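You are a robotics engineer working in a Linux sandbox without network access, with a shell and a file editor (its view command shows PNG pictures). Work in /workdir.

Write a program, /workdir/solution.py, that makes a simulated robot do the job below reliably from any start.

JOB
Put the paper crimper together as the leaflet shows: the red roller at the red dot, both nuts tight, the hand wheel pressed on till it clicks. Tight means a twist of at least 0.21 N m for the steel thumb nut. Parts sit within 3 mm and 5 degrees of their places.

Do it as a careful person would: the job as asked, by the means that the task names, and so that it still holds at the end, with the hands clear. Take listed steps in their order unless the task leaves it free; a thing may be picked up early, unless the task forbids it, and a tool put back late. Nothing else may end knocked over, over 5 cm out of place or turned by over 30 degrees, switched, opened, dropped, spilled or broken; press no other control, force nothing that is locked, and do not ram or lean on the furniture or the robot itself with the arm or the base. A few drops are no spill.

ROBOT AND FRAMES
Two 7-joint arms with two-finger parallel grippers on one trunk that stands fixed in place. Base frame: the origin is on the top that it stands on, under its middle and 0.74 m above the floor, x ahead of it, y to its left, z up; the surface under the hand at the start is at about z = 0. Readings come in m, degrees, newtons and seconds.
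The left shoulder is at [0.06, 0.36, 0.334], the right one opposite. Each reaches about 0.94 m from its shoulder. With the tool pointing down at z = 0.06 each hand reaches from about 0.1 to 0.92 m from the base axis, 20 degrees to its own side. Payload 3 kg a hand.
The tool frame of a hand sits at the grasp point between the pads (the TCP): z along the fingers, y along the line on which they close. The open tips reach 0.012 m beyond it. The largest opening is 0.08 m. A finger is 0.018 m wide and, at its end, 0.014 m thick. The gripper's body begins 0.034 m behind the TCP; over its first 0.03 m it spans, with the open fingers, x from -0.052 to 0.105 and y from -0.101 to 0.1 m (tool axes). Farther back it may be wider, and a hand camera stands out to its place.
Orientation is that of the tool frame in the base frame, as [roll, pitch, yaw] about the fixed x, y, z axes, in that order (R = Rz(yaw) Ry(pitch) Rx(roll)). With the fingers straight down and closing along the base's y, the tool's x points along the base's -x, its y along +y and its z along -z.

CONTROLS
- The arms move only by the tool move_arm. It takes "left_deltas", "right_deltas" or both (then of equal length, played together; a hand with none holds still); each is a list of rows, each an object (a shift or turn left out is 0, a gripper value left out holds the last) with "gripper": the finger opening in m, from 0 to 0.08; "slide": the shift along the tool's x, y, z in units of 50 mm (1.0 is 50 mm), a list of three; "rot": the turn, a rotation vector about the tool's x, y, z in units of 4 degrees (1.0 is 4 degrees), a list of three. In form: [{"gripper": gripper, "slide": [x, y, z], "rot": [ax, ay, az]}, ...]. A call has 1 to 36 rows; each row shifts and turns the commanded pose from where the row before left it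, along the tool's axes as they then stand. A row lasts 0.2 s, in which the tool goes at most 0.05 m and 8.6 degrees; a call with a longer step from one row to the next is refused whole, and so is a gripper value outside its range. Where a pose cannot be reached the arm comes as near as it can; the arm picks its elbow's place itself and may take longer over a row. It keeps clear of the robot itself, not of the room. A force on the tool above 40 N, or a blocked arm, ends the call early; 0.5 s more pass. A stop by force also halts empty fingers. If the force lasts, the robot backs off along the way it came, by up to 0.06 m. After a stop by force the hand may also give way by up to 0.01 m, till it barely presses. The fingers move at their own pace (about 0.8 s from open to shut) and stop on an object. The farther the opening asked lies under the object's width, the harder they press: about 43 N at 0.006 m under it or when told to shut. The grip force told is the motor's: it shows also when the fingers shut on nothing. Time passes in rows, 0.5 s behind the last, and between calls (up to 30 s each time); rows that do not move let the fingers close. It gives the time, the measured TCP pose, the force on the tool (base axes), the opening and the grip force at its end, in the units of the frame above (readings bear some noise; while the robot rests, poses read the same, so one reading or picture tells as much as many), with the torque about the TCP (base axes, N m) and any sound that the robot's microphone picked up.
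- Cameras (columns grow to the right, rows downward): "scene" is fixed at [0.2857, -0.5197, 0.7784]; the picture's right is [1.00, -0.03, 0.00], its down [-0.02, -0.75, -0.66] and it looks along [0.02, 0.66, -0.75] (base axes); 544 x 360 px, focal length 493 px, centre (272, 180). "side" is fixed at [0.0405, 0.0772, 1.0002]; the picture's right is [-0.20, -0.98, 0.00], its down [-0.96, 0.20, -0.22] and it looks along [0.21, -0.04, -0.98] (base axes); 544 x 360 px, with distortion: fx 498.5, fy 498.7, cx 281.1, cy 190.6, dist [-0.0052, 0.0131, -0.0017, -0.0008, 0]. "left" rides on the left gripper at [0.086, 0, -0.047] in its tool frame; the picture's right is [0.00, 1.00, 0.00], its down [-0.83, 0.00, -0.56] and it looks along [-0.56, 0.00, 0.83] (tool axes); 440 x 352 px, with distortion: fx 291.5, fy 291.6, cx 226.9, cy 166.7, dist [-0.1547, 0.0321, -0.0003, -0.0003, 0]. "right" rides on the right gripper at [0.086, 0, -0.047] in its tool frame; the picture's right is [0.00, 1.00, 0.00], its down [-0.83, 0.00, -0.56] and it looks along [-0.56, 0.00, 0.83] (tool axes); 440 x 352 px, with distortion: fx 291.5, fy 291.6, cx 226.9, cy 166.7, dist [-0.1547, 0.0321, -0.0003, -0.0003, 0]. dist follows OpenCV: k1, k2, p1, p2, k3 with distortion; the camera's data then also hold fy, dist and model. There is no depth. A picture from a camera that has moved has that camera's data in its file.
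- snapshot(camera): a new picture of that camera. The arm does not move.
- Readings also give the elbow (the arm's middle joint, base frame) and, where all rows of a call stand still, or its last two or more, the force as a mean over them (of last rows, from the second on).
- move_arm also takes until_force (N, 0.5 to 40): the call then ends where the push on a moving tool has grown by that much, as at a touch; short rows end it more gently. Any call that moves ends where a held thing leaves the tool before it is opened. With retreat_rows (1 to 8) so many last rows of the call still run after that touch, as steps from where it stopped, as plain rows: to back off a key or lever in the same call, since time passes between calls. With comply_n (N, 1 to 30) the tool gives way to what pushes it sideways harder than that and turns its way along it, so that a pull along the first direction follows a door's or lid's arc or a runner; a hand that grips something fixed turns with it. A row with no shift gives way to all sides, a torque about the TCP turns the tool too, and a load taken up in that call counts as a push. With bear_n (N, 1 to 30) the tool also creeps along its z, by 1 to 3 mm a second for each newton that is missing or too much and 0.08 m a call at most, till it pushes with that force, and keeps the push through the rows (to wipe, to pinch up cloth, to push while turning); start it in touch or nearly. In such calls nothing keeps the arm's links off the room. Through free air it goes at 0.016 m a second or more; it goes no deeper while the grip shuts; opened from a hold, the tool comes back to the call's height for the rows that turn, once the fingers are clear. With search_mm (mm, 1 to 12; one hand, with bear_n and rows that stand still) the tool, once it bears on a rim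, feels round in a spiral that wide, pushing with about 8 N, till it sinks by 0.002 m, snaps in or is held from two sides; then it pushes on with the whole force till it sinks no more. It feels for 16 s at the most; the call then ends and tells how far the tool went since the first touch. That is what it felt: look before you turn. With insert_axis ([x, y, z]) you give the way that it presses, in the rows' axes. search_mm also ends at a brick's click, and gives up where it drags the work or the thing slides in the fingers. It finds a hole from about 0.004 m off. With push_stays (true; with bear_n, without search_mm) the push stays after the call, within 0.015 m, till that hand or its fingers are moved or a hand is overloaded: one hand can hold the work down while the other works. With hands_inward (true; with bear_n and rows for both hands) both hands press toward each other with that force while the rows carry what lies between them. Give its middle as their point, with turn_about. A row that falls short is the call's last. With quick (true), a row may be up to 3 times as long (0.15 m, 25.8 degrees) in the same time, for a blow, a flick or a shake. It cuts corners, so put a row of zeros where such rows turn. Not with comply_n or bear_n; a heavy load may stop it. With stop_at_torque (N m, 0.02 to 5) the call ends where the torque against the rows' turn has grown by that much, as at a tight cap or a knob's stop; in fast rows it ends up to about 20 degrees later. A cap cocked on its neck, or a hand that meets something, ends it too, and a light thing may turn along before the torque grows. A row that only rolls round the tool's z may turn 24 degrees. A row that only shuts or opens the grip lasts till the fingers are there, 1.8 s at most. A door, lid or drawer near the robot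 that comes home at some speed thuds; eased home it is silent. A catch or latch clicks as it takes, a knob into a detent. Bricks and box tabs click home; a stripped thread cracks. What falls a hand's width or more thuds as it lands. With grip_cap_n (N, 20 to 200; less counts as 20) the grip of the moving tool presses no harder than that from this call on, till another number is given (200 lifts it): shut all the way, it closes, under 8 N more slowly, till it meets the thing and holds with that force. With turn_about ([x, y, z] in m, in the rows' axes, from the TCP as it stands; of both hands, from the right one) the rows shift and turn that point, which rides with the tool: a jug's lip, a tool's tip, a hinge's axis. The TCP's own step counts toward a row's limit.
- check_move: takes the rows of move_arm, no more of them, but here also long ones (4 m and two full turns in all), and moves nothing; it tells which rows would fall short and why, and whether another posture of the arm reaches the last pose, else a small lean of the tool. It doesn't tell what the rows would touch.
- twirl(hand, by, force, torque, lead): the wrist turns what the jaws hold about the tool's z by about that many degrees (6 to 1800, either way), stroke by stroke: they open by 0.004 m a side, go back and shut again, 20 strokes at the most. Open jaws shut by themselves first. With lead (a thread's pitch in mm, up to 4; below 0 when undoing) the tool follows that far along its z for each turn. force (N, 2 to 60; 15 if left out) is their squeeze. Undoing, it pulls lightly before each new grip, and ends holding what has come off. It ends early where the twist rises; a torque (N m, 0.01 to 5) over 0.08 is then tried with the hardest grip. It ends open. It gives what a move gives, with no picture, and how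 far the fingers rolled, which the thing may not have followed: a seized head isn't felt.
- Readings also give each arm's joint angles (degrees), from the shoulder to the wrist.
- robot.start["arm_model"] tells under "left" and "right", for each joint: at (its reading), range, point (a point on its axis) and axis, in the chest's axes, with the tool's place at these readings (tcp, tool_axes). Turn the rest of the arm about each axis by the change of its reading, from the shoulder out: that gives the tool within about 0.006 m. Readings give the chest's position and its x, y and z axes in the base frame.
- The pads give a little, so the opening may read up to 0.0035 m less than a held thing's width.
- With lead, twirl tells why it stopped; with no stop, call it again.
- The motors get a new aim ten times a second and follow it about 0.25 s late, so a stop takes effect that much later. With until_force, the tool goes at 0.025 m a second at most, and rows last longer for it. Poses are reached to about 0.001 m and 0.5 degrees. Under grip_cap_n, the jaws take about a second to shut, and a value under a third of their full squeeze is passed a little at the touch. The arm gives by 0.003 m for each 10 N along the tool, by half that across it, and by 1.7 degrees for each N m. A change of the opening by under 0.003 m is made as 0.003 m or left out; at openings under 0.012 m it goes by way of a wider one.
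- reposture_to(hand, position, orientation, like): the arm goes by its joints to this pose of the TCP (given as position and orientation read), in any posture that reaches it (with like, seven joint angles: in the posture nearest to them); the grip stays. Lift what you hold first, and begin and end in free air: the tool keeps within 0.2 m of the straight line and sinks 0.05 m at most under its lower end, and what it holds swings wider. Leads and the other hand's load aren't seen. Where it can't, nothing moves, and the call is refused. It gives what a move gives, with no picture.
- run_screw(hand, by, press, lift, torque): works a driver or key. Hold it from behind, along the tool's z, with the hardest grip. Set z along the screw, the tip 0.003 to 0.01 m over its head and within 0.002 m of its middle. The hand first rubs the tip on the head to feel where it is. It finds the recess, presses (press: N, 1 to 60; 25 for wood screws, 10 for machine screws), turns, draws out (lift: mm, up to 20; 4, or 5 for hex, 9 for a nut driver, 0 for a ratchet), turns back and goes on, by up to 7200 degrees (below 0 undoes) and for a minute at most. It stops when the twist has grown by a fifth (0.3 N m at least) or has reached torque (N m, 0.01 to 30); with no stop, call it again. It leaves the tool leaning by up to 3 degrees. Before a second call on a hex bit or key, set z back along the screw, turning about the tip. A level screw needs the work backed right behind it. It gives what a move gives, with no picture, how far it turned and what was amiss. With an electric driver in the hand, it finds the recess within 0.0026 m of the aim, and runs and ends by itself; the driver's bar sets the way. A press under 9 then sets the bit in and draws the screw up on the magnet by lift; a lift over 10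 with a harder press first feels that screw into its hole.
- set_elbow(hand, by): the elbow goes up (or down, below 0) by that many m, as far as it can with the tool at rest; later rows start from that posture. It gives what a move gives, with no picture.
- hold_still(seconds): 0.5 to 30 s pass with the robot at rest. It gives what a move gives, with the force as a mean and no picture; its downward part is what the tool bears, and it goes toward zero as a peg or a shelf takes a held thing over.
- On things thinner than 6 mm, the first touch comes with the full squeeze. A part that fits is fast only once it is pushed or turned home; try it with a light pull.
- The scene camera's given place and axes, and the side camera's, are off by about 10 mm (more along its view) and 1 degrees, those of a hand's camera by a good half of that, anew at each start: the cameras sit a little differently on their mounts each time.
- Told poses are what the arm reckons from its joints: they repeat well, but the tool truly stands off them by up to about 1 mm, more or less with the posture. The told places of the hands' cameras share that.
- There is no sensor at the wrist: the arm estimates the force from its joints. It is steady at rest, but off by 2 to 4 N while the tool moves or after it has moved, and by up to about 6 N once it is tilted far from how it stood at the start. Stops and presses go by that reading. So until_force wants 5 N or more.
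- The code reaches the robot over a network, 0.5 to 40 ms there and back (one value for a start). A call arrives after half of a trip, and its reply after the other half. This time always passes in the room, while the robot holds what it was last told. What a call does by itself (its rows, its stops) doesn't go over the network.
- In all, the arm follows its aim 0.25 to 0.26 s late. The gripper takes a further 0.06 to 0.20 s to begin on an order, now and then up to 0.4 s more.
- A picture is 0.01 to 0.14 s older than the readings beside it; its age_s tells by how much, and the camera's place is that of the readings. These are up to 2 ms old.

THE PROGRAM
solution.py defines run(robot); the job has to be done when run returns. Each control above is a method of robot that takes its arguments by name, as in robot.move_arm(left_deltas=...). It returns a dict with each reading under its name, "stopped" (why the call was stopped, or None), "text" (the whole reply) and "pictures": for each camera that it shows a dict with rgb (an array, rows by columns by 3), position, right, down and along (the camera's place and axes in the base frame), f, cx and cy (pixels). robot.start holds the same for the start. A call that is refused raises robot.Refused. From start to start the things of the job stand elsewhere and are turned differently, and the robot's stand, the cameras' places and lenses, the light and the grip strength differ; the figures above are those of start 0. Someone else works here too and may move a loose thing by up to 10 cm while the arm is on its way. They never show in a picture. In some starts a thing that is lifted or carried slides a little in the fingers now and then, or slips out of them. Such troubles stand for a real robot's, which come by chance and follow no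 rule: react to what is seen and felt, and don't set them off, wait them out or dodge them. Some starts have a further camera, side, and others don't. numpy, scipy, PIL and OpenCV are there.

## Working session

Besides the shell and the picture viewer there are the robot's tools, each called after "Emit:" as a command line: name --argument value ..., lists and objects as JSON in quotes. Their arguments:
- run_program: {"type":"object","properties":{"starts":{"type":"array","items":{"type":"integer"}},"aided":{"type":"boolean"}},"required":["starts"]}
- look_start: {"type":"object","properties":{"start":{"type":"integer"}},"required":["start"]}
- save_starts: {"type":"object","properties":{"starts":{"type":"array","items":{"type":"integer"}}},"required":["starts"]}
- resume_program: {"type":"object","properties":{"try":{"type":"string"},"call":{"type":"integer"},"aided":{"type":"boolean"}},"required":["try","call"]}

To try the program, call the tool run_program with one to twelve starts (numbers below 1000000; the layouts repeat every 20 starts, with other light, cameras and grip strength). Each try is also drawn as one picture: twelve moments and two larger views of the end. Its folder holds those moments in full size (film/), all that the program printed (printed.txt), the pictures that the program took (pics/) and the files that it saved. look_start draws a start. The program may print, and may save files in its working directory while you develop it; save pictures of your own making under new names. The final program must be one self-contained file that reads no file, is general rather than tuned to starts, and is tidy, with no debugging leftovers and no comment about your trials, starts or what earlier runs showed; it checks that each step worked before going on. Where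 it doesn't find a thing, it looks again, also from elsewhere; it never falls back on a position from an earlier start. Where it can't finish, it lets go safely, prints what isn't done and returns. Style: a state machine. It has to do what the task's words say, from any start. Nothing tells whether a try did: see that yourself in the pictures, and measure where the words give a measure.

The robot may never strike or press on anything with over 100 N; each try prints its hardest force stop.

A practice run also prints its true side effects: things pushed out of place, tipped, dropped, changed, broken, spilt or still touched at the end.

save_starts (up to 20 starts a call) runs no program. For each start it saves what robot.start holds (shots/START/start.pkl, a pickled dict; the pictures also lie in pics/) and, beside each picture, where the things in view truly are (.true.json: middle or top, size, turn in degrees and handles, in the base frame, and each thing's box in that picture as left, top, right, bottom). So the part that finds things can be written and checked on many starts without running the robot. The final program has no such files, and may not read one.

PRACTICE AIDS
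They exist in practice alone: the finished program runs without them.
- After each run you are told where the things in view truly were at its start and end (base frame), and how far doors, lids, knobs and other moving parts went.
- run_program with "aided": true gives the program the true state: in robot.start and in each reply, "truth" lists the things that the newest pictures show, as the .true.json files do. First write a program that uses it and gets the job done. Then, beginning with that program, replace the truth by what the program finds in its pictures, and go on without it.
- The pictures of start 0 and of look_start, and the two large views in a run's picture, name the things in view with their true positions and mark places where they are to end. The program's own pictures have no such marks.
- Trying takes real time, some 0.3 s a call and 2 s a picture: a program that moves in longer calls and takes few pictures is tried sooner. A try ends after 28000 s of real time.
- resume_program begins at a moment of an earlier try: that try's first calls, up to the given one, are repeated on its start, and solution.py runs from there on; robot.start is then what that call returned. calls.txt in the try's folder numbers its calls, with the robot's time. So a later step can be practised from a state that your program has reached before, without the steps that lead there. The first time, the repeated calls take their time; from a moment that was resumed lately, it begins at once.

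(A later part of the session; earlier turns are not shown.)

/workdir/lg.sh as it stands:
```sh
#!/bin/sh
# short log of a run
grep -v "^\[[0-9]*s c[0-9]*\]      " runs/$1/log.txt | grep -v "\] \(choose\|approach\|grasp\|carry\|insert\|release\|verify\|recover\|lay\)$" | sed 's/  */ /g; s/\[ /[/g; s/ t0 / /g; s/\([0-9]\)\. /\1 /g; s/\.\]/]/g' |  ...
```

```bash
cd /workdir; cat src/75_errands.py; cat src/05_dims.py; cat src/55_plan.py
```

```text
# ---------------------------------------------------------------- deciding what to do next

@dataclass
class Errand:
    """A plan with its purpose: to bring a part to a seat or, without one, to lay it down elsewhere."""

    plan: Plan
    seat: Seat = None


def seat_goals(bench, seat):
    pose = bench.seated(seat).pose.shifted(seat.slack * MM * Z)
    if seat.shape.is_round:
        return around_the_axis(pose.p)
    return [(Pose(pose.p, pose.R @ about(Z, yaw)), 0.0) for yaw in (0, 180)]


def table_goals(bench, thing, tilts):
    """The new poses on the free places of the table with one of the tilts; each of these has a cost.

    A roller stands much more safely with its shaft in a hole of a parts block.
    """
    goals, places = [], bench.free_places(thing)
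    for tilt, cost in tilts:
        if thing.shape in (DRIVE, IDLER) and tilt < 3:
            for mouth in bench.free_holes(thing):
                goals += around_the_axis(mouth + (thing.shape.half - SHAFT) * Z, 0.0, 15, cost)
            cost += AWKWARD
        for (rank, place), side in itertools.product(enumerate(places), (1, -1) if tilt % 180 else (1,)):
            if flat(place - thing.pose.p) > 0.05 or abs(tilt - thing.tilt) > 3:
                middle = resting(thing.shape, place, 0.0, tilt).pose.p
                goals += around_the_axis(middle, side * tilt, 45, cost + 0.15 * rank)
    return goals


def settled(shape, pose):
    """A part as it comes to lie when it is let go on the table in a pose."""
    tilt = angle_between(pose.axis, Z)
    if not shape.is_small:
        return Thing(shape, pose)
    return resting(shape, pose.p, 0.0, min(shape.tilts, key=lambda rest: abs(rest - tilt)), bearing(pose.axis))


def plan_seating(bench, thing, seats, arms, things, limit=DEAR):
    """The errand that brings a part straight to one of the seats among these things, or None."""
    seats = [seat for seat in seats if not set(bench.blocking(seat)) & set(things)]
    if not seats or set(bench.resting_on(thing)) & set(things):
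        return None
    if not upright(thing) and (thing.shape.is_small or thing.shape is IDLER):
        return None
    holds = straight_holds(thing) if thing.shape is NUT else square_holds(thing)
    goals = Goals([goal for seat in seats for goal in seat_goals(bench, seat)])
    plan = plan_move(thing, holds, goals, arms, bench.around(things), limit, enough=1.5)
    return plan and Errand(plan, min(seats, key=lambda seat: flat(bench.seated(seat).pose.p - plan.put.thing.p)))


def turning_tilts(thing):
    """The tilts at which to let go of a part so that it comes to lie nearer to upright, each with a cost."""
    if upright(thing) or not thing.shape.is_round:
        return []
    if not thing.shape.is_small:
        return [(0, 0.0)]
    if thing.tilt < 120:
        return [(0, 0.0), (7, 0.3), (14, 0.8), (21, 2.5)]
    return [(90, 0.0), (97, 0.2), (103, 0.8)] + ([] if thing.shape is WHEEL else [(110, 2.0)])


def outlook(bench, thing, arms, things):
    """What the next move of a part will cost: turning it, or else seating it."""
    if tilts := turning_tilts(thing):
        holds, goals = square_holds(thing), table_goals(bench, thing, tilts)
    else:
        holds = straight_holds(thing) if thing.shape is NUT else square_holds(thing)
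        goals = [goal for seat in SEATS if seat.shape is thing.shape and not bench.occupant(seat)
                 for goal in seat_goals(bench, seat)]
    plan = plan_move(thing, holds, Goals(goals), dict.fromkeys(arms, 0.0), bench.around(things), enough=2.5)
    return plan.cost if plan else DEAR


def plan_laying(bench, thing, arms, things, tries=6):
    """The errand that lays a part on a free place, as near to upright as the hand can turn it, or None.

    Of some tries, that one is taken which is cheapest together with the move after it.
    """
    if set(bench.resting_on(thing)) & set(things):
        return None
    around, as_it_lies = bench.around(things), [(0 if upright(thing) else thing.tilt, 0.0)]
    for family, tilts in ((square_holds, turning_tilts(thing)), (square_holds, as_it_lies), (rough_holds, as_it_lies)):
        holds, goals, best = family(thing), table_goals(bench, thing, tilts), (math.inf, None)
        for _ in range(tries):
            plan = plan_move(thing, holds, Goals(goals), arms, around, enough=2.5)
            if plan is None:
                break
            then = settled(thing.shape, plan.put.thing)
            cost = outlook(bench, then, arms, things) if tries > 1 else 0.0
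            best = min(best, (plan.cost + cost, plan), key=lambda pair: pair[0])
            if cost < AWKWARD:
                break
            goals = [(pose, cost) for pose, cost in goals
                     if flat(pose.p - then.pose.p) > MM or not upright(then) and (pose.axis * then.pose.axis)[:2].sum() < 0.2]
        if best[1]:
            return Errand(best[1])
    return None


def grasp_cost(bench, thing, arms, things):
    """What it costs to take a part from among these things; most of all from under one of them."""
    above = np.vstack([other.skin for other in things])
    if level_gaps(thing.skin, above[above[:, 2] > thing.top + 0.03]).min() < 1.5 * MM:
        return 2 * AWKWARD
    plan = plan_move(thing, square_holds(thing), None, dict.fromkeys(arms, 0.0), bench.around(things), 2 * AWKWARD, 2.0)
    return plan.cost if plan else 2 * AWKWARD


def later_trouble(bench, thing, seats, arms):
    """What it will cost to take a part once these seats are filled, if that is more than it does now."""
    if level_gaps(thing.skin, bench.base.skin).min() > 0.11:
        return 0.0
    standing = bench.others(*bench.loose())
    later = grasp_cost(bench, thing, arms, standing + [bench.seated(seat) for seat in seats])
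    return later if later > AWKWARD / 2 and grasp_cost(bench, thing, arms, standing) < later - 1 else 0.0


def plan_clearing(bench, places, is_freed, arms, *spared):
    """The errand that lays aside a loose part near the places without which is_freed holds, or None."""
    def distance(other):
        return level_gaps(other.skin, np.array(places)).min()

    near = sorted((other for other in bench.loose() if other not in spared and distance(other) < 0.15), key=distance)
    if not near or not is_freed(bench.others(*spared, *near)):
        return None
    culprits = (other for other in near if is_freed(bench.others(*spared, other)))
    return first(plan_laying(bench, other, arms, bench.others(other)) for other in itertools.chain(culprits, near))


def plan_rescue(bench, thing, arms):
    """The errand that lays a part aside or, where that cannot be done yet, one that is in its way."""
    return (plan_laying(bench, thing, arms, bench.others(thing))
            or plan_clearing(bench, [thing.pose.p], lambda things: plan_laying(bench, thing, arms, things, 1), arms, thing))


def first(results):
    return next(filter(None, results), None)


def next_errand(bench, seats, arms):
    """What brings the present step on, or None. Parts that the step would shut in are taken out first."""
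    parts = bench.loose(seats[0].shape)
    errand = first(plan_rescue(bench, thing, arms) for thing in bench.loose()
                   if thing not in parts and later_trouble(bench, thing, seats, arms) > AWKWARD)
    if errand:
        return errand
    urgency, limit = dict.fromkeys(parts, 0.0), math.inf
    if len(parts) > len(seats):
        urgency = {thing: later_trouble(bench, thing, SEATS[:7], arms) + 5 * (thing.foot > 5 * MM) for thing in parts}
    for thing in sorted(parts, key=lambda part: -urgency[part]):
        if better := plan_seating(bench, thing, seats, arms, bench.others(thing), min(DEAR, limit + urgency[thing])):
            errand, limit = better, better.plan.cost - urgency[thing] - 1.0
    places = [bench.seated(seat).pose.p for seat in seats]
    return (errand
            or first(plan_clearing(bench, [thing.pose.p, *places],
                                   lambda things: plan_seating(bench, thing, seats, arms, things), arms, thing)
                     for thing in parts)
            or first(plan_rescue(bench, thing, arms) for thing in sorted(parts, key=lambda part: part.tilt)))


def viewpoints(bench, thing, arm, count=3):
    """Stances from which the arm's camera sees the thing from near and from different sides."""
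    around, others, points = bench.around(), bench.others(thing), thing.skin[::5]
    options = []
    for yaw in range(0, 360, 30):
        tools = [Pose(thing.pose.p * (1, 1, 0) + (thing.top + rise) * Z - 0.2 * rise * heading(yaw), tool_axes(yaw))
                 for rise in (0.08, 0.12, 0.17)]
        candidates = [Candidate(thing.pose, thing.pose.inverse() @ tool, arm.opening, around,
                                rank / 2 + 8 * behind(points, tool.place(CAMERA), others, thing).mean())
                      for rank, tool in enumerate(tools)
                      if min(around.hand_gap(tool), around.finger_gap(tool, arm.opening)) > 0.015]
        options += filter(None, [best_stance(arm, sorted(candidates, key=lambda option: option.cost), 8.0)])
    chosen = []
    for stance in sorted(options, key=lambda stance: stance.cost):
        if all(stance.tool.apart(other.tool)[1] > 80 for other in chosen):
            chosen.append(stance)
    return sorted(chosen[:count], key=lambda stance: stance.q[6])


# ---------------------------------------------------------------- settings

AREA = ((0.09, 0.72), (-0.32, 0.54))    # where parts are looked for
KIT_REACH = 0.33                        # how far to the right of the base its own parts are laid out
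NEAREST_WALLS = (0.65, 0.53)            # kept to until the walls have been seen
LEAFLET_LEAN = 36
FAINT = 0.025                           # the brightness step per pixel from which an edge counts
MOUNT_DOUBT = np.array([5 * MM, 5 * MM, 8 * MM, 0.015, 0.015, 0.015])
SUSPECTED, BELIEVED, SURE = 0.24, 0.38, 0.55    # how well the pictures bear a thing out
CAMERA = np.array([0.086, 0.0, -0.047])
ROBOT_GAP = 20 * MM
TRAVEL_LEVEL = 0.175                    # above the finished crimper
OPEN_MIDDLE = np.array([0.38, 0.05, 0.0])
# Where room is short, a swing starts and ends so much higher, and so much nearer to the open middle.
DETOURS = ((0, 0), (0.04, 0), (0, 0.07), (0.04, 0.07), (0, 0.14), (0.09, 0), (0.09, 0.14), (0.15, 0.07), (0.22, 0.14))
SWIVELS = (0, 15, -15, 30, -30, 50, -50)
STRETCHED, FOLDED = 28, 145             # the bends of an elbow between which it is at ease
AWKWARD = 5.0                           # the cost from which a grasp is better avoided
DEAR = 16.0                             # the cost from which a plan is not used
BUMP = 15                               # N, the push at which a hand that comes down stops
NO_POINTS = np.zeros((0, 3))

# The place, the yaw and the elbow's swivel of a hand that is out of the way.
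PARKING = {"left": ((0.36, 0.33, 0.62), -90, 15), "right": ((0.34, -0.42, 0.55), 0, 0)}
# The elbow's swivel, and x, y and yaw of the hand, for the pictures of the whole bench.
ROUNDS = {"left": (25, [(0.34, 0.36, 0), (0.34, 0.17, 0), (0.40, 0.33, -90), (0.46, 0.33, -170), (0.46, 0.15, -170)]),
          "right": (0, [(0.32, -0.15, 0), (0.32, 0.05, 0), (0.32, 0.20, 0), (0.34, 0.17, 90), (0.38, 0.0, 90),
                        (0.38, -0.18, 90), (0.42, -0.12, 180), (0.42, 0.12, 180), (0.38, 0.12, 235)])}


# ---------------------------------------------------------------- choosing a grasp

# Where a round part may be held: the height and the radius of a band in mm, and a cost.
BANDS = {BUSH: [(3.5, 10.4, 0), (1, 10.4, 1)], NUT: [(3.5, 13.7, 0), (1, 13.7, 1)], WHEEL: [(7.5, 25.5, 0), (4, 25.5, 1)],
         SLEEVE: [(33, 8.8, 0), (23, 8.8, 0.5)],
         DRIVE: [(44, 4, 0), (19, 15, 1), (7, 15, 1.3)], IDLER: [(46, 4, 0), (26, 15, 1), (14, 15, 1.3)]}
# Where between the pads it may lie: how far toward the tips and how far across them in mm, and a cost.
SPOTS = [(depth, aside, depth / 15 + abs(aside) / 4 + (depth > 9) * 0.5)
         for depth in (3, 6, 8.5, 10.5) for aside in (0, -3.5, 3.5)]
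SLIGHT = 0.15           # a gain in cost that is not worth a search


@dataclass
class Hold:
    """A way to hold a thing: its pose in the tool frame, and those of its poses on the bench that look alike.

    The shutting fingers draw it to their middle by sway, and may then stand off its width by play.
    """

    pose: Pose
    width: float
    starts: "Goals"
    cost: float
    sway: float = 0.0
    play: float = 3 * MM


class Goals:
    """Poses that a thing may have, each given with a cost."""

    def __init__(self, pairs):
        self.poses = [pose for pose, _ in pairs]
        self.costs = np.array([cost for _, cost in pairs])
        self.heights = np.array([pose.p[2] for pose in self.poses])
        self.ups = np.array([pose.R[2] for pose in self.poses]).reshape(-1, 3)

    def candidates(self, hold, around, sway=0.0):
        """Those of the poses at which the hand stays off the table, cheapest first; a leaning hand costs."""
        grasp = hold.pose.shifted(sway * Y).inverse()
        room = self.heights + np.minimum((self.ups @ grasp.place(TIP_CORNERS).T).min(1) - 1.2 * MM,
                                         (self.ups @ grasp.place(HAND_CORNERS).T).min(1) - 2.5 * MM)
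        costs = self.costs + np.degrees(np.arccos(np.clip(-self.ups @ grasp.axis, -1, 1))) / 45
        return [Candidate(self.poses[i], grasp, hold.width + 2 * abs(sway), around, costs[i])
                for i in np.argsort(costs.round(3), kind="stable") if room[i] > 0]


@dataclass
class Candidate:
    """A thing's pose and the hand's pose in its frame. The room around them is worked out when asked for."""

    thing: Pose
    grasp: Pose
    width: float
    around: Surroundings
    cost: float

    @cached_property
    def tool(self):
        return self.thing @ self.grasp

    @cached_property
    def fingers(self):
        """The cost of opening the fingers here, and how far they are best opened."""
        options = []
        for cost, gap in ((0.0, 7 * MM), (0.4, 4 * MM), (1.2, 2 * MM)):
            opening = min(max(self.width + 2 * gap, 14 * MM), 0.08)
            options.append((cost + shortfall(self.around.finger_gap(self.tool, opening), 1.2 * MM, 5 * MM) / 2, opening))
            if options[-1][0] < 0.4:
                break
        return min(options)

    @cached_property
    def crowding(self):
        """The cost of what is near the hand and its fingers."""
        if self.around.hand_gap(self.tool, thinning=13) < 2.5 * MM:
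            return math.inf
        cost = shortfall(self.around.hand_gap(self.tool), 2.5 * MM, 14 * MM)
        return cost + self.fingers[0] if cost < math.inf else cost

    @cached_property
    def open_above(self):
        return not (self.around.overhang(self.tool, finger_boxes(round(self.fingers[1], 4)), 0.8 * MM)
                    or self.around.overhang(self.tool, HAND, 1.6 * MM))


@dataclass
class Stance:
    """An arm with a thing in a certain pose: how far its hand opens there, its joint angles and their cost."""

    thing: Pose
    tool: Pose
    opening: float
    q: np.ndarray
    cost: float


@dataclass
class Plan:
    """How one arm takes a thing and where it puts it."""

    thing: Thing
    arm: Arm
    hold: Hold
    pick: Stance
    put: Stance
    cost: float


def upright(thing):
    return thing.tilt < 3


def around_the_axis(place, tilt=0.0, step=10, cost=0.0):
    """The poses at a place that lean by tilt, toward all sides, each with that cost."""
    return [(Pose(place, about(Z, yaw) @ about(Y, tilt)), cost) for yaw in range(0, 360, step)]


def plate_holds(thing):
    """The ways to hold the plate across its width, with the fingertips just over its underside."""
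    starts = Goals([(Pose(thing.pose.p, thing.pose.R @ about(Z, yaw)), 0.0) for yaw in (0, 180)])
    holds = []
    for along, pitch in itertools.product(range(-65, 66, 13), range(-40, 25, 5)):
        R = tool_axes(0, pitch)
        height = 1.5 * MM - thing.shape.half - (TIP_CORNERS @ R[2]).min()
        holds.append(Hold(Pose(np.array([along * MM, 0, height]), R).inverse(), 2 * thing.shape.boxes[0, 1, 1],
                          starts, abs(along) / 40 + abs(pitch) / 30))
    return holds


def round_holds(thing):
    """The ways to hold a round part square to its axis."""
    shape, pose = thing.shape, thing.pose
    if abs(pose.axis[2]) > 0.998:
        tilt = round(thing.tilt / 180) * 180
        leans = [(tilt, Goals(around_the_axis(pose.p, tilt)))]
    else:
        ends = [pose.axis, -pose.axis] if shape in (SLEEVE, IDLER) and thing.tilt > 60 else [pose.axis]
        leans = [(side * angle_between(axis, Z), bearing(side * axis)) for axis in ends for side in (1, -1)]
        leans = [(lean, Goals([(Pose(pose.p, about(Z, yaw) @ about(Y, lean)), 0.0)])) for lean, yaw in leans]
    holds = []
    for pitch, (lean, starts) in itertools.product(range(-64, 33, 8 if upright(thing) else 4), leans):
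        R = tool_axes(0, pitch).T @ about(Y, lean)
        holds += [Hold(Pose((depth * Z + aside * X - height * R[:, 2]) * MM, R), 2 * radius * MM, starts, extra + cost)
                  for (height, radius, extra), (depth, aside, cost) in itertools.product(BANDS[shape], SPOTS)
                  if radius > 5 or abs(wrap(lean + pitch)) < 20]
    return holds


def square_holds(thing):
    """The ways to hold a thing so that its pose in the hand is known."""
    return round_holds(thing) if thing.shape.is_round else plate_holds(thing)


def straight_holds(thing):
    """The square holds that have the thing's axis on the tool's."""
    return [hold for hold in square_holds(thing) if hold.pose.axis[2] < -0.999 and abs(hold.pose.p[0]) < MM]


def rough_holds(thing):
    """The ways to get hold of a thing that is hemmed in; it may shift as the fingers shut."""
    shape, holds = thing.shape, []
    start = Pose(thing.pose.p, about(Z, bearing(thing.pose.axis)) @ about(Y, thing.tilt))
    starts = Goals([(start, 0.0)])
    if shape in (DRIVE, IDLER) and abs(thing.tilt - 90) < 10:
        _, _, bottom, top, _ = shape.rounds[1]
        for pitch, side in itertools.product(range(-30, 21, 10), (90, -90)):
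            R = tool_axes(bearing(start.axis) + side, pitch).T @ start.R
            holds.append(Hold(Pose(18 * MM * Z - (bottom + top) / 2 * R[:, 2], R), top - bottom, starts, 1.0))
    if shape.is_small and abs(start.axis[2]) < 0.998:
        for pitch, yaw in itertools.product(range(-40, 21, 10), range(0, 360, 10)):
            R = tool_axes(yaw, pitch).T @ start.R
            across = shape.skin @ R[1]
            middle = (across.max() + across.min()) / 2
            holds += [Hold(Pose((depth * Z + aside * X) * MM - middle * Y, R), np.ptp(across), starts, cost, play=9 * MM)
                      for depth, aside, cost in SPOTS]
    elif not (shape.is_round and upright(thing)):
        holds += [replace(hold, cost=hold.cost + 1, sway=side * min(0.02, 0.035 - hold.width / 2))
                  for hold in square_holds(thing) if hold.cost < 2 for side in (1, -1)]
    return holds


def best_stance(arm, candidates, limit=math.inf):
    """The cheapest of the candidates that the arm reaches and can rise from, if it costs under limit."""
    best = None
    for option in candidates:
        if option.cost >= limit:
            break
        cost = option.cost + option.crowding
        if cost >= limit:
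            continue
        guess, swivel = option.around.hint(arm, option.tool)
        if cost + guess >= limit or arm.shuns(option.tool) or not option.open_above:
            continue
        effort, q = option.around.posture(arm, option.tool, swivel)
        if cost + effort < limit:
            best, limit = Stance(option.thing, option.tool, option.fingers[1], q, cost + effort), cost + effort - SLIGHT
    return best


def plan_move(thing, holds, goals, arms, around, limit=DEAR, enough=0.0):
    """The best plan to take a thing and bring it to one of the goals, or None; arms maps each arm to a cost.

    With goals None, only the taking is planned. The search ends with the first plan that is good enough.
    """
    options = []
    for hold in holds if goals is None or goals.poses else ():
        picks = hold.starts.candidates(hold, around, hold.sway) if hold.cost < limit else []
        puts = goals.candidates(hold, around) if goals and picks else []
        if picks and (puts or not goals):
            options.append((hold.cost + picks[0].cost + (puts[0].cost if goals else 0.0), hold, picks, puts))
    best = None
    for least, hold, picks, puts in sorted(options, key=lambda option: option[0]):
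        if least >= limit or best and limit < least + enough:
            break
        if box_gap(HAND, hold.pose.place(thing.shape.skin).T) < 3 * MM:
            continue
        if hold.sway:
            picks = [pick for pick in picks if around.load_gap(thing.skin - hold.sway * pick.tool.R[:, 1]) > 2 * MM]
        for arm, extra in arms.items():
            pick = best_stance(arm, picks, limit - extra - hold.cost - (puts[0].cost if goals else 0.0))
            if pick is None:
                continue
            cost = hold.cost + extra + pick.cost
            put = best_stance(arm, puts, limit - cost)
            if put or not goals:
                best = Plan(thing, arm, hold, pick, put, cost + (put.cost if put else 0.0))
                limit = best.cost - SLIGHT
    return best
```

```bash
cd /workdir; ./lg.sh 041_start51 220 | tail -32; cat src/25_find.py
```

```text
[973s c508] screw
[986s c512] tighten
[991s c516] twist 0.21
[995s c519] twist 0.04
[1001s c522] twist 0.25
[1008s c525] twist 0.43
[1014s c528] twist 0.32
[1015s c530] seating 0.68 nut[408.3 140.8 117 ] s0.57 1
[1015s c530] seating 0.68 nut[408.3 140.8 117 ] s1.00 1
[1015s c530] true seat [-0.3 0.2 0 ] 0
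[1015s c530] PLAN 0s left hand wheel[492.7 159.1 13.5] s0.49 -> ('hand wheel', -15.5) cost 1.1 hold [0 0 10.5] | yaw-140 pit-0 o65 c0.9 | yaw-0 pit-0 o65 c0.0
[1015s c530] inspect
[1041s c548] walls [742.8 533 ] dot True base [408.2 74.8 9 ] 89.9 hand wheel[427.8 93 43 ] t90 s0.50
[1044s c548] PLAN 3s left hand wheel[427.8 93 43 ] t90 s0.50 -> table[270 -80 15.8] t14 cost 6.3 hold [8.9 0 15.7] | yaw0 pit-44 o65 c1.9 | yaw-135 pit32 o65 c2.4
[1053s c556] err [-66.9 -67.5 29 ]
[1055s c559] SETBACK the fingers did not get the hand wheel
[1056s c561] survey
[1058s c563] SETBACK the left hand did not arrive (stopped in row 2 (left hand): the force on the tool passed its limit at 46 N (the readings are from after the stop); the commanded pose is now the measured one)
[1061s c565] survey
[1092s c579] walls [742.8 533 ] dot True base [408.2 74.8 9 ] 89.9 hand wheel[493.2 161.2 13.5] s0.54
[1092s c579] PLAN 0s left hand wheel[493.2 161.2 13.5] s0.54 -> ('hand wheel', -15.5) cost 1.7 hold [0 0 10.5] | yaw-140 pit-0 o65 c1.5 | yaw-0 pit-0 o65 c0.0
[1092s c579] inspect
[1120s c595] walls [742.8 533 ] dot True base [408.2 74.8 9 ] 89.9 hand wheel[493.3 160.6 13.5] s0.44
[1120s c595] PLAN 0s left hand wheel[493.3 160.6 13.5] s0.44 -> ('hand wheel', -15.5) cost 1.3 hold [0 0 10.5] | yaw-140 pit-0 o65 c1.1 | yaw-0 pit-0 o65 c0.0
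[1129s c603] err [0.5 0.7 -0.5]
[1141s c614] over seat [-0.1 0 -0.3]
[1141s c614] press
[1145s c618] seating 0.50 hand wheel[408.1 59.3 132.9] s0.44 1
[1145s c618] seating 0.50 hand wheel[408.1 59.3 132.9] s1.00 1
[1145s c618] true seat [-0.1 -0.3 0.1] 0
[1145s c618] finish
[1147s c619] END cpu 228


# ---------------------------------------------------------------- finding things

CELL = 2.5 * MM
GRID = np.stack(np.meshgrid(np.arange(*AREA[0], CELL), np.arange(*AREA[1], CELL), [0.0], indexing="ij"), -1)[:, :, 0]


def consensus(views, cue, layers, known=()):
    """For some layers of points: how much the pictures agree that this material is there."""
    total, seen = np.zeros((2, *layers.shape[:-1]), np.float32)
    for view in views:
        shown = view.open_without(known)
        votes = sample(np.dstack([shown * view.cue(cue), shown]), view.project(layers))
        total += votes[..., 0]
        seen += votes[..., 1]
    return total / (seen + 0.5)


def levels(heights, grid=GRID):
    return np.array([grid + height * Z for height in heights], np.float32)


def rectangles(material, half, count):
    """The best rectangular patches of a map that have these half sides, as (place, yaw)."""
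    material = material.copy()
    reach = math.ceil((np.linalg.norm(half) + 12 * MM) / CELL)
    offsets = np.stack(np.mgrid[-reach:reach + 1, -reach:reach + 1], -1) * CELL
    matches = []
    for yaw in range(0, 180, 4):
        beyond = (np.abs(offsets @ about(Z, yaw)[:2, :2]) - half).max(-1)
        inside, around = beyond < 0, (beyond > 3 * MM) & (beyond < 12 * MM)
        matches.append(cv2.filter2D(material, -1, inside / inside.sum() - 0.7 * around / around.sum(),
                                    borderType=cv2.BORDER_CONSTANT))
    match, yaws = np.max(matches, 0), 4 * np.argmax(matches, 0)
    for _ in range(count):
        cell = np.unravel_index(match.argmax(), match.shape)
        if match[cell] < 0.15:
            return
        yield GRID[cell], yaws[cell]
        match[(np.abs((GRID - GRID[cell]) @ about(Z, yaws[cell]))[..., :2] < half + half.min()).all(-1)] = 0


def guess_slabs(views, shape, known=(), count=1):
    """First guesses of a flat shape's pose on the table."""
    material = consensus(views, shape.cue, levels([2 * shape.boxes[0, 1, 2]]), known)[0]
    return [resting(shape, place, 0.0, yaw=yaw) for place, yaw in rectangles(material, shape.boxes[0, 1, :2], count)]


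def peaks(material, width, count):
    """The places of those of a map's hills of about that width that stand out most."""
    smooth, wide = (cv2.GaussianBlur(material, (0, 0), share * width / CELL) for share in (0.25, 0.8))
    height = smooth - 0.6 * wide
    tops = np.argwhere((height == ndimage.maximum_filter(height, round(width / CELL))) & (smooth > 0.2))
    return [GRID[tuple(cell)] for cell in sorted(tops, key=lambda cell: -height[tuple(cell)])[:count]]


def floors_under(place, known, margin=0.0):
    """The heights at which something may lie at a place: the table, and the tops of flat things there."""
    floors = {0.0}
    for thing in known:
        if thing.shape in (BASE, PLATE, BLOCK):
            offset = np.abs(thing.pose.local(place * (1, 1, 0) + thing.pose.p[2] * Z))
            floors |= {round(thing.pose.p[2] + high[2], 3) for _, high in thing.shape.boxes
                       if (offset[:2] < high[:2] + margin).all()}
    return sorted(floors)


def ways_to_lie(shape, place, known):
    """Two lists of guesses for a small round part at a place: the likely ones, and the rest."""
    floors = floors_under(place, known, shape.radius)
    stacked = [2 * other.half for other in (BUSH, NUT, WHEEL)]
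    return ([resting(shape, place, floor) for floor in floors + stacked],
            [resting(shape, place, floor, tilt, yaw) for floor in floors for tilt in shape.tilts[1:]
             for yaw in (range(0, 360, 15) if tilt % 180 else [0])])


def ways_to_stand(shape, place, known):
    """As ways_to_lie for a long round part; a roller may stand with its shaft in a hole."""
    floors = floors_under(place, known, 8 * MM)
    floors += [floor - SHAFT for floor in floors if floor > SHAFT and shape is not SLEEVE]
    return ([resting(shape, place, floor, tilt) for floor in floors for tilt in shape.tilts if tilt != 90],)


def ways_to_recline(shape, place, yaw, known):
    """As ways_to_lie for a long round part whose thickest piece lies along yaw: flat, or with one end propped up."""
    middle = shape.rounds[shape.rounds[:, 4].argmax(), 2:4].mean()
    return tuple([resting(shape, place - middle * heading(way), floor, tilt, way) for floor in floors_under(place, known)
                  for tilt in tilts for way in yaw + np.array([-4, 0, 4, 176, 180, 184])]
                 for tilts in ((90,), (66, 74, 82, 98, 106, 114)))


def guess_rounds(views, shape, known, count):
    """First guesses of a round shape's pose: for each likely place, the ways it may lie there."""
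    cue = "grey edges" if shape.cue == "grey" else shape.cue
    alike = [thing for thing in known if thing.shape is LEAFLET
             or thing.shape.is_round and shape.cue in (thing.shape.cue, "grey")]
    if shape.is_small:
        yield from (ways_to_lie(shape, thing.pose.p, known) for thing in known
                    if thing.shape.is_round and not thing.fixed and abs(thing.foot - 2 * shape.half) < 2.5 * MM
                    and floors_under(thing.pose.p, known, thing.shape.radius) == [0.0])
        floors = [0.0, 0.01, 0.018, 0.026] + [thing.top for thing in known if thing.shape is PLATE and thing.fixed]
        table, *higher = consensus(views, cue, levels(np.array(floors) + 1.6 * shape.half), alike)
        material = np.maximum(table, 0.85 * np.max(higher, 0))
        material[GRID[..., 1] < known[0].pose.p[1] - KIT_REACH] *= 0.6
        yield from (ways_to_lie(shape, place, known) for place in peaks(material, 2 * shape.radius, count))
        return
    maps = consensus(views, cue, levels([shape.radius, 0.04, 0.06, 0.08]), alike)
    yield from (ways_to_stand(shape, place, known) for place in peaks(maps[1:].mean(0), 2 * shape.radius, count))
    bottom, top = shape.rounds[shape.rounds[:, 4].argmax(), 2:4]
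    for place, yaw in rectangles(maps[0], np.array([(top - bottom) / 2, shape.radius]), count):
        yield ways_to_recline(shape, place, yaw, known)


def shown(thing, view, others):
    """Whether most of the thing is in a picture, near enough and not hidden."""
    points = thing.skin[::5]
    return (np.linalg.norm(view.eye.p - thing.pose.p) < 0.45
            and (view.shows(points) & ~behind(points, view.eye.p, others, thing)).mean() > 0.6)


def best_views(thing, views, others, count):
    """The pictures that show most of the thing, and largest."""
    views = [view for view in views if view.shows(thing.skin[::9]).any()]
    worth = [len(visible_edges(thing, view, others)[0]) / np.linalg.norm(view.eye.p - thing.pose.p) for view in views]
    return [views[i] for i in np.argsort(worth)[::-1][:count] if worth[i] > 0]


def colouring(thing, views, others):
    """From 0 to 1: how much of a round thing's thickest part has the colour of its material."""
    x, y, bottom, top, radius = thing.shape.rounds[thing.shape.rounds[:, 4].argmax()]
    heights = np.linspace(bottom, top, 7)[1:-1]
    points = thing.pose.place(np.vstack([circle(x, y, z, 0.75 * radius, 1.0)[0] for z in heights]))
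    votes = [[0.0]]
    for view in views:
        keep = view.shows(points) & ~behind(points, view.eye.p, others, thing)
        votes.append(sample(view.cue(thing.shape.cue), view.project(points))[keep])
    return np.concatenate(votes).mean()


def silhouette(thing, views, others):
    """From 0 to 1: how well a small thing's outline fits the patch of its colour."""
    disc = np.array([(x, y) for x in range(-14, 15) for y in range(-14, 15) if math.hypot(x, y) < 14.5]) / 11
    alike = [other for other in others if other.shape.cue == thing.shape.cue]
    both, either = 0.0, 10.0
    for view in views:
        eye, size = view.eye.p, thing.shape.size
        rays = thing.pose.p + size * disc @ swing(Z, thing.pose.p - eye)[:, :2].T - eye
        front, back = (eye + rays + depth * unit(rays) for depth in (-size / 2, 0.1))
        inside = thing.shape.hides(thing.pose.local(back), thing.pose.local(eye), 0.0)
        keep = view.shows(front) & ~behind(front, eye, others, thing) & (inside | ~behind(back, eye, alike, thing))
        colour = sample(view.cue(thing.shape.cue), view.project(front))
        both += np.minimum(colour, inside)[keep].sum()
        either += np.maximum(colour, inside)[keep].sum()
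    return both / either


def likeness(thing, views, others):
    """From 0 to 1: how well the pictures bear the thing out, in edges and in colour.

    The edges of brass drown in its glints, so there the outline counts as much.
    """
    edges = agreement(thing, views, others)
    if thing.shape.cue == "brass":
        return (edges + ramp(silhouette(thing, views, others), 0.4, 1.0)) / 2
    return edges * min(1.0, 2.5 * colouring(thing, views, others)) if thing.shape.is_round else edges


def overlaps(thing, others):
    """Whether a good part of the thing would lie inside another, or in the table."""
    points = thing.pose.p + 0.8 * (thing.skin[::3] - thing.pose.p)
    return thing.foot < -4 * MM or any(other.shape.holds(other.pose.local(points)).mean() > 0.15
                                       for other in others if other is not thing and other.shape is not PEG)


def settle(rounds, views, known):
    """Fits the guesses for one place, a list at a time till one is sure, and gives the best or None."""
    shifts = lattice((X, 9 * MM, 1.5 * MM), (Y, 9 * MM, 1.5 * MM))
    views = best_views(max(rounds[0], key=lambda guess: guess.foot), views, known, 7)
    results = []
    for guesses in rounds if views else ():
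        tried = []
        for guess in guesses:
            shift, match = best_shift(guess, shifts, views, known)
            tried.append((match, Thing(guess.shape, guess.pose.shifted(shift))))
        tried = [thing for _, thing in sorted(tried, key=lambda pair: -pair[0]) if not overlaps(thing, known)]
        kinds = {(round(thing.tilt), round(bearing(thing.pose.axis) / 45)): thing for thing in tried[::-1]}
        for thing in dict.fromkeys([*tried[:2], *kinds.values()]):
            fit([thing], [on_floor(thing)], views, known, (2, 1.5, 1, 1))
            thing.score = 0.0 if overlaps(thing, known) else likeness(thing, views, known)
            results.append(thing)
        best = max(results, key=lambda thing: thing.score, default=None)
        if best and best.score > SURE + 0.05:
            return best
    if not results or best.score < 0.8 * SUSPECTED:
        return None
    leaning = [replace(thing) for thing in sorted(results, key=lambda thing: -thing.score)[:4]]
    for thing in leaning:
        fit([thing], [any_way(thing)], views, known, (3, 2, 2, 1.5, 1, 1))
        thing.score = 0.0 if overlaps(thing, known) else likeness(thing, views, known)
    rival = max(leaning, key=lambda thing: thing.score)
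    return rival if rival.score > best.score + 0.08 * (round(best.tilt) in best.shape.tilts) else best


def find_parts(views, shape, known, count, hunches=()):
    """Up to count parts of that shape besides those known, best first. Hunches are parts as they may lie.

    What only one picture of several shows counts for less.
    """
    expected = [([hunch], *(ways_to_lie(shape, hunch.pose.p, known) if shape.is_small else ())) for hunch in hunches]
    if shape.is_round:
        places = guess_rounds(views, shape, known, count + 5)
    else:
        places = (([replace(guess, pose=guess.pose.shifted(floor * Z)) for floor in floors_under(guess.pose.p, known)],)
                  for guess in guess_slabs(views, shape, known, count + 2))
    found = []
    for rounds in itertools.chain(expected, places):
        thing = settle(rounds, views, known)
        if thing and sum(shown(thing, view, known) for view in views) < min(2, len(views)):
            thing.score *= 0.7
        if thing and thing.score > SUSPECTED and not mistaken(thing, views, known):
            found = [other for other in found if other.score > thing.score or not overlaps(other, [thing])]
            found += [] if overlaps(thing, found) else [thing]
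        if sum(other.score > SURE for other in found) >= count:
            break
    return sorted(found, key=lambda thing: -thing.score)[:count]


def mistaken(thing, views, known):
    """Whether an unsure small part is more likely one of another kit: a tile far to the right, or a brass nut."""
    if thing.score > SURE or not thing.shape.is_small:
        return False
    if not upright(thing) and thing.pose.p[1] < known[0].pose.p[1] - KIT_REACH:
        return True
    rival = thing.shape is BUSH and settle([[resting(BRASS_NUT, thing.pose.p, 0.0)]], views, known)
    return bool(rival) and rival.score > thing.score


def find_dot(views, base, known):
    """The side of the base's x (1 or -1) on which the red dot is; None if no dot shows."""
    places = list(itertools.product((1, -1), (1, -1)))
    spots = np.array([circle(15.5 * MM * side, 22 * MM * edge, 9 * MM, 2 * MM)[0] for side, edge in places])
    redness = consensus(views, "red", base.pose.place(spots), [thing for thing in known if thing is not base]).mean(1)
    return places[redness.argmax()][0] if redness.max() > 0.3 + np.sort(redness)[-2] else None


def line_match(views, points, direction, known=()):
    """How well the pictures show an edge along direction, for each row of points."""
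    total, seen = np.zeros((2, *points.shape[:-2]))
    for view in views:
        uv = view.project(points)
        normals = unit(view.project(points + MM * direction) - uv)[..., ::-1] * [1, -1]
        shown = sample(view.open_without(known), uv) * (view.eye.local(points)[..., 2] > 0.05)
        total += (shown * alignment(view, uv, normals)).sum(-1)
        seen += shown.sum(-1)
    return total / (seen + 0.3 * points.shape[-2])


def first_hill(values):
    """The index of the first hill that is nearly as high as the highest."""
    foot = np.argmax(values > 0.6 * values.max())
    return foot + np.argmax(values[foot:foot + 4])


def find_leaflet(views, base, known):
    """The easel behind the base, by its foot line, its two side edges and its green pictures."""
    starts = base.pose.p * (1, 1, 0) + np.arange(0.09, 0.24, MM)[:, None] * X
    yaws = np.arange(-6.0, 6.1, 0.5)
    along = np.array([heading(90 + yaw) for yaw in yaws])[:, None, None]
    match = line_match(views, starts[:, None] + np.linspace(-0.14, 0.14, 30)[:, None] * along, along, known)
    row = match.max(1).argmax()
    R = about(Z, yaws[row]) @ about(Y, LEAFLET_LEAN - 90)
    length, width = 2 * LEAFLET.boxes[0, 1, :2]
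    feet = starts[first_hill(match[row])] + np.arange(-width, width, MM)[:, None] * R[:, 1]
    face = feet[:, None] + np.linspace(0.0, 0.15, 25)[:, None] * R[:, 0]
    sides = ndimage.maximum_filter1d(line_match(views, face, R[:, 0], known), 5)
    green = np.cumsum(consensus(views, "green", face, known).sum(1))
    apart = round(width / MM)
    between = green[apart:] - green[:-apart]
    middle = feet[(sides[apart:] + sides[:-apart] + between / (between.max() + 1e-6)).argmax() + apart // 2]
    return Thing(LEAFLET, Pose(middle + length / 2 * R[:, 0], R), fixed=True)


def find_wall(views, known):
    """The y of the foot of the wall on the left, as far out as the table can be seen."""
    ys = NEAREST_WALLS[1] + np.arange(-0.06, 0.17, MM)
    match = line_match(views, ys[:, None, None] * Y + np.linspace(0.2, 0.6, 40)[:, None] * X, X, known)
    return ys[first_hill(match)]


def find_clutter(views, known):
    """Points of whatever else stands on the bench: all pictures show something unknown there."""
    layers = levels(np.arange(0.015, 0.14, 0.015), GRID[::3, ::3])
    busy = consensus(views, "busy", layers, known) > 0.6
    points = layers[ndimage.binary_opening(np.logical_and.accumulate(busy), np.ones((1, 2, 2)))]
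    apart = cKDTree(np.vstack([thing.skin[:, :2] for thing in known])).query(points[:, :2])[0]
    return points[apart > 0.03]
```

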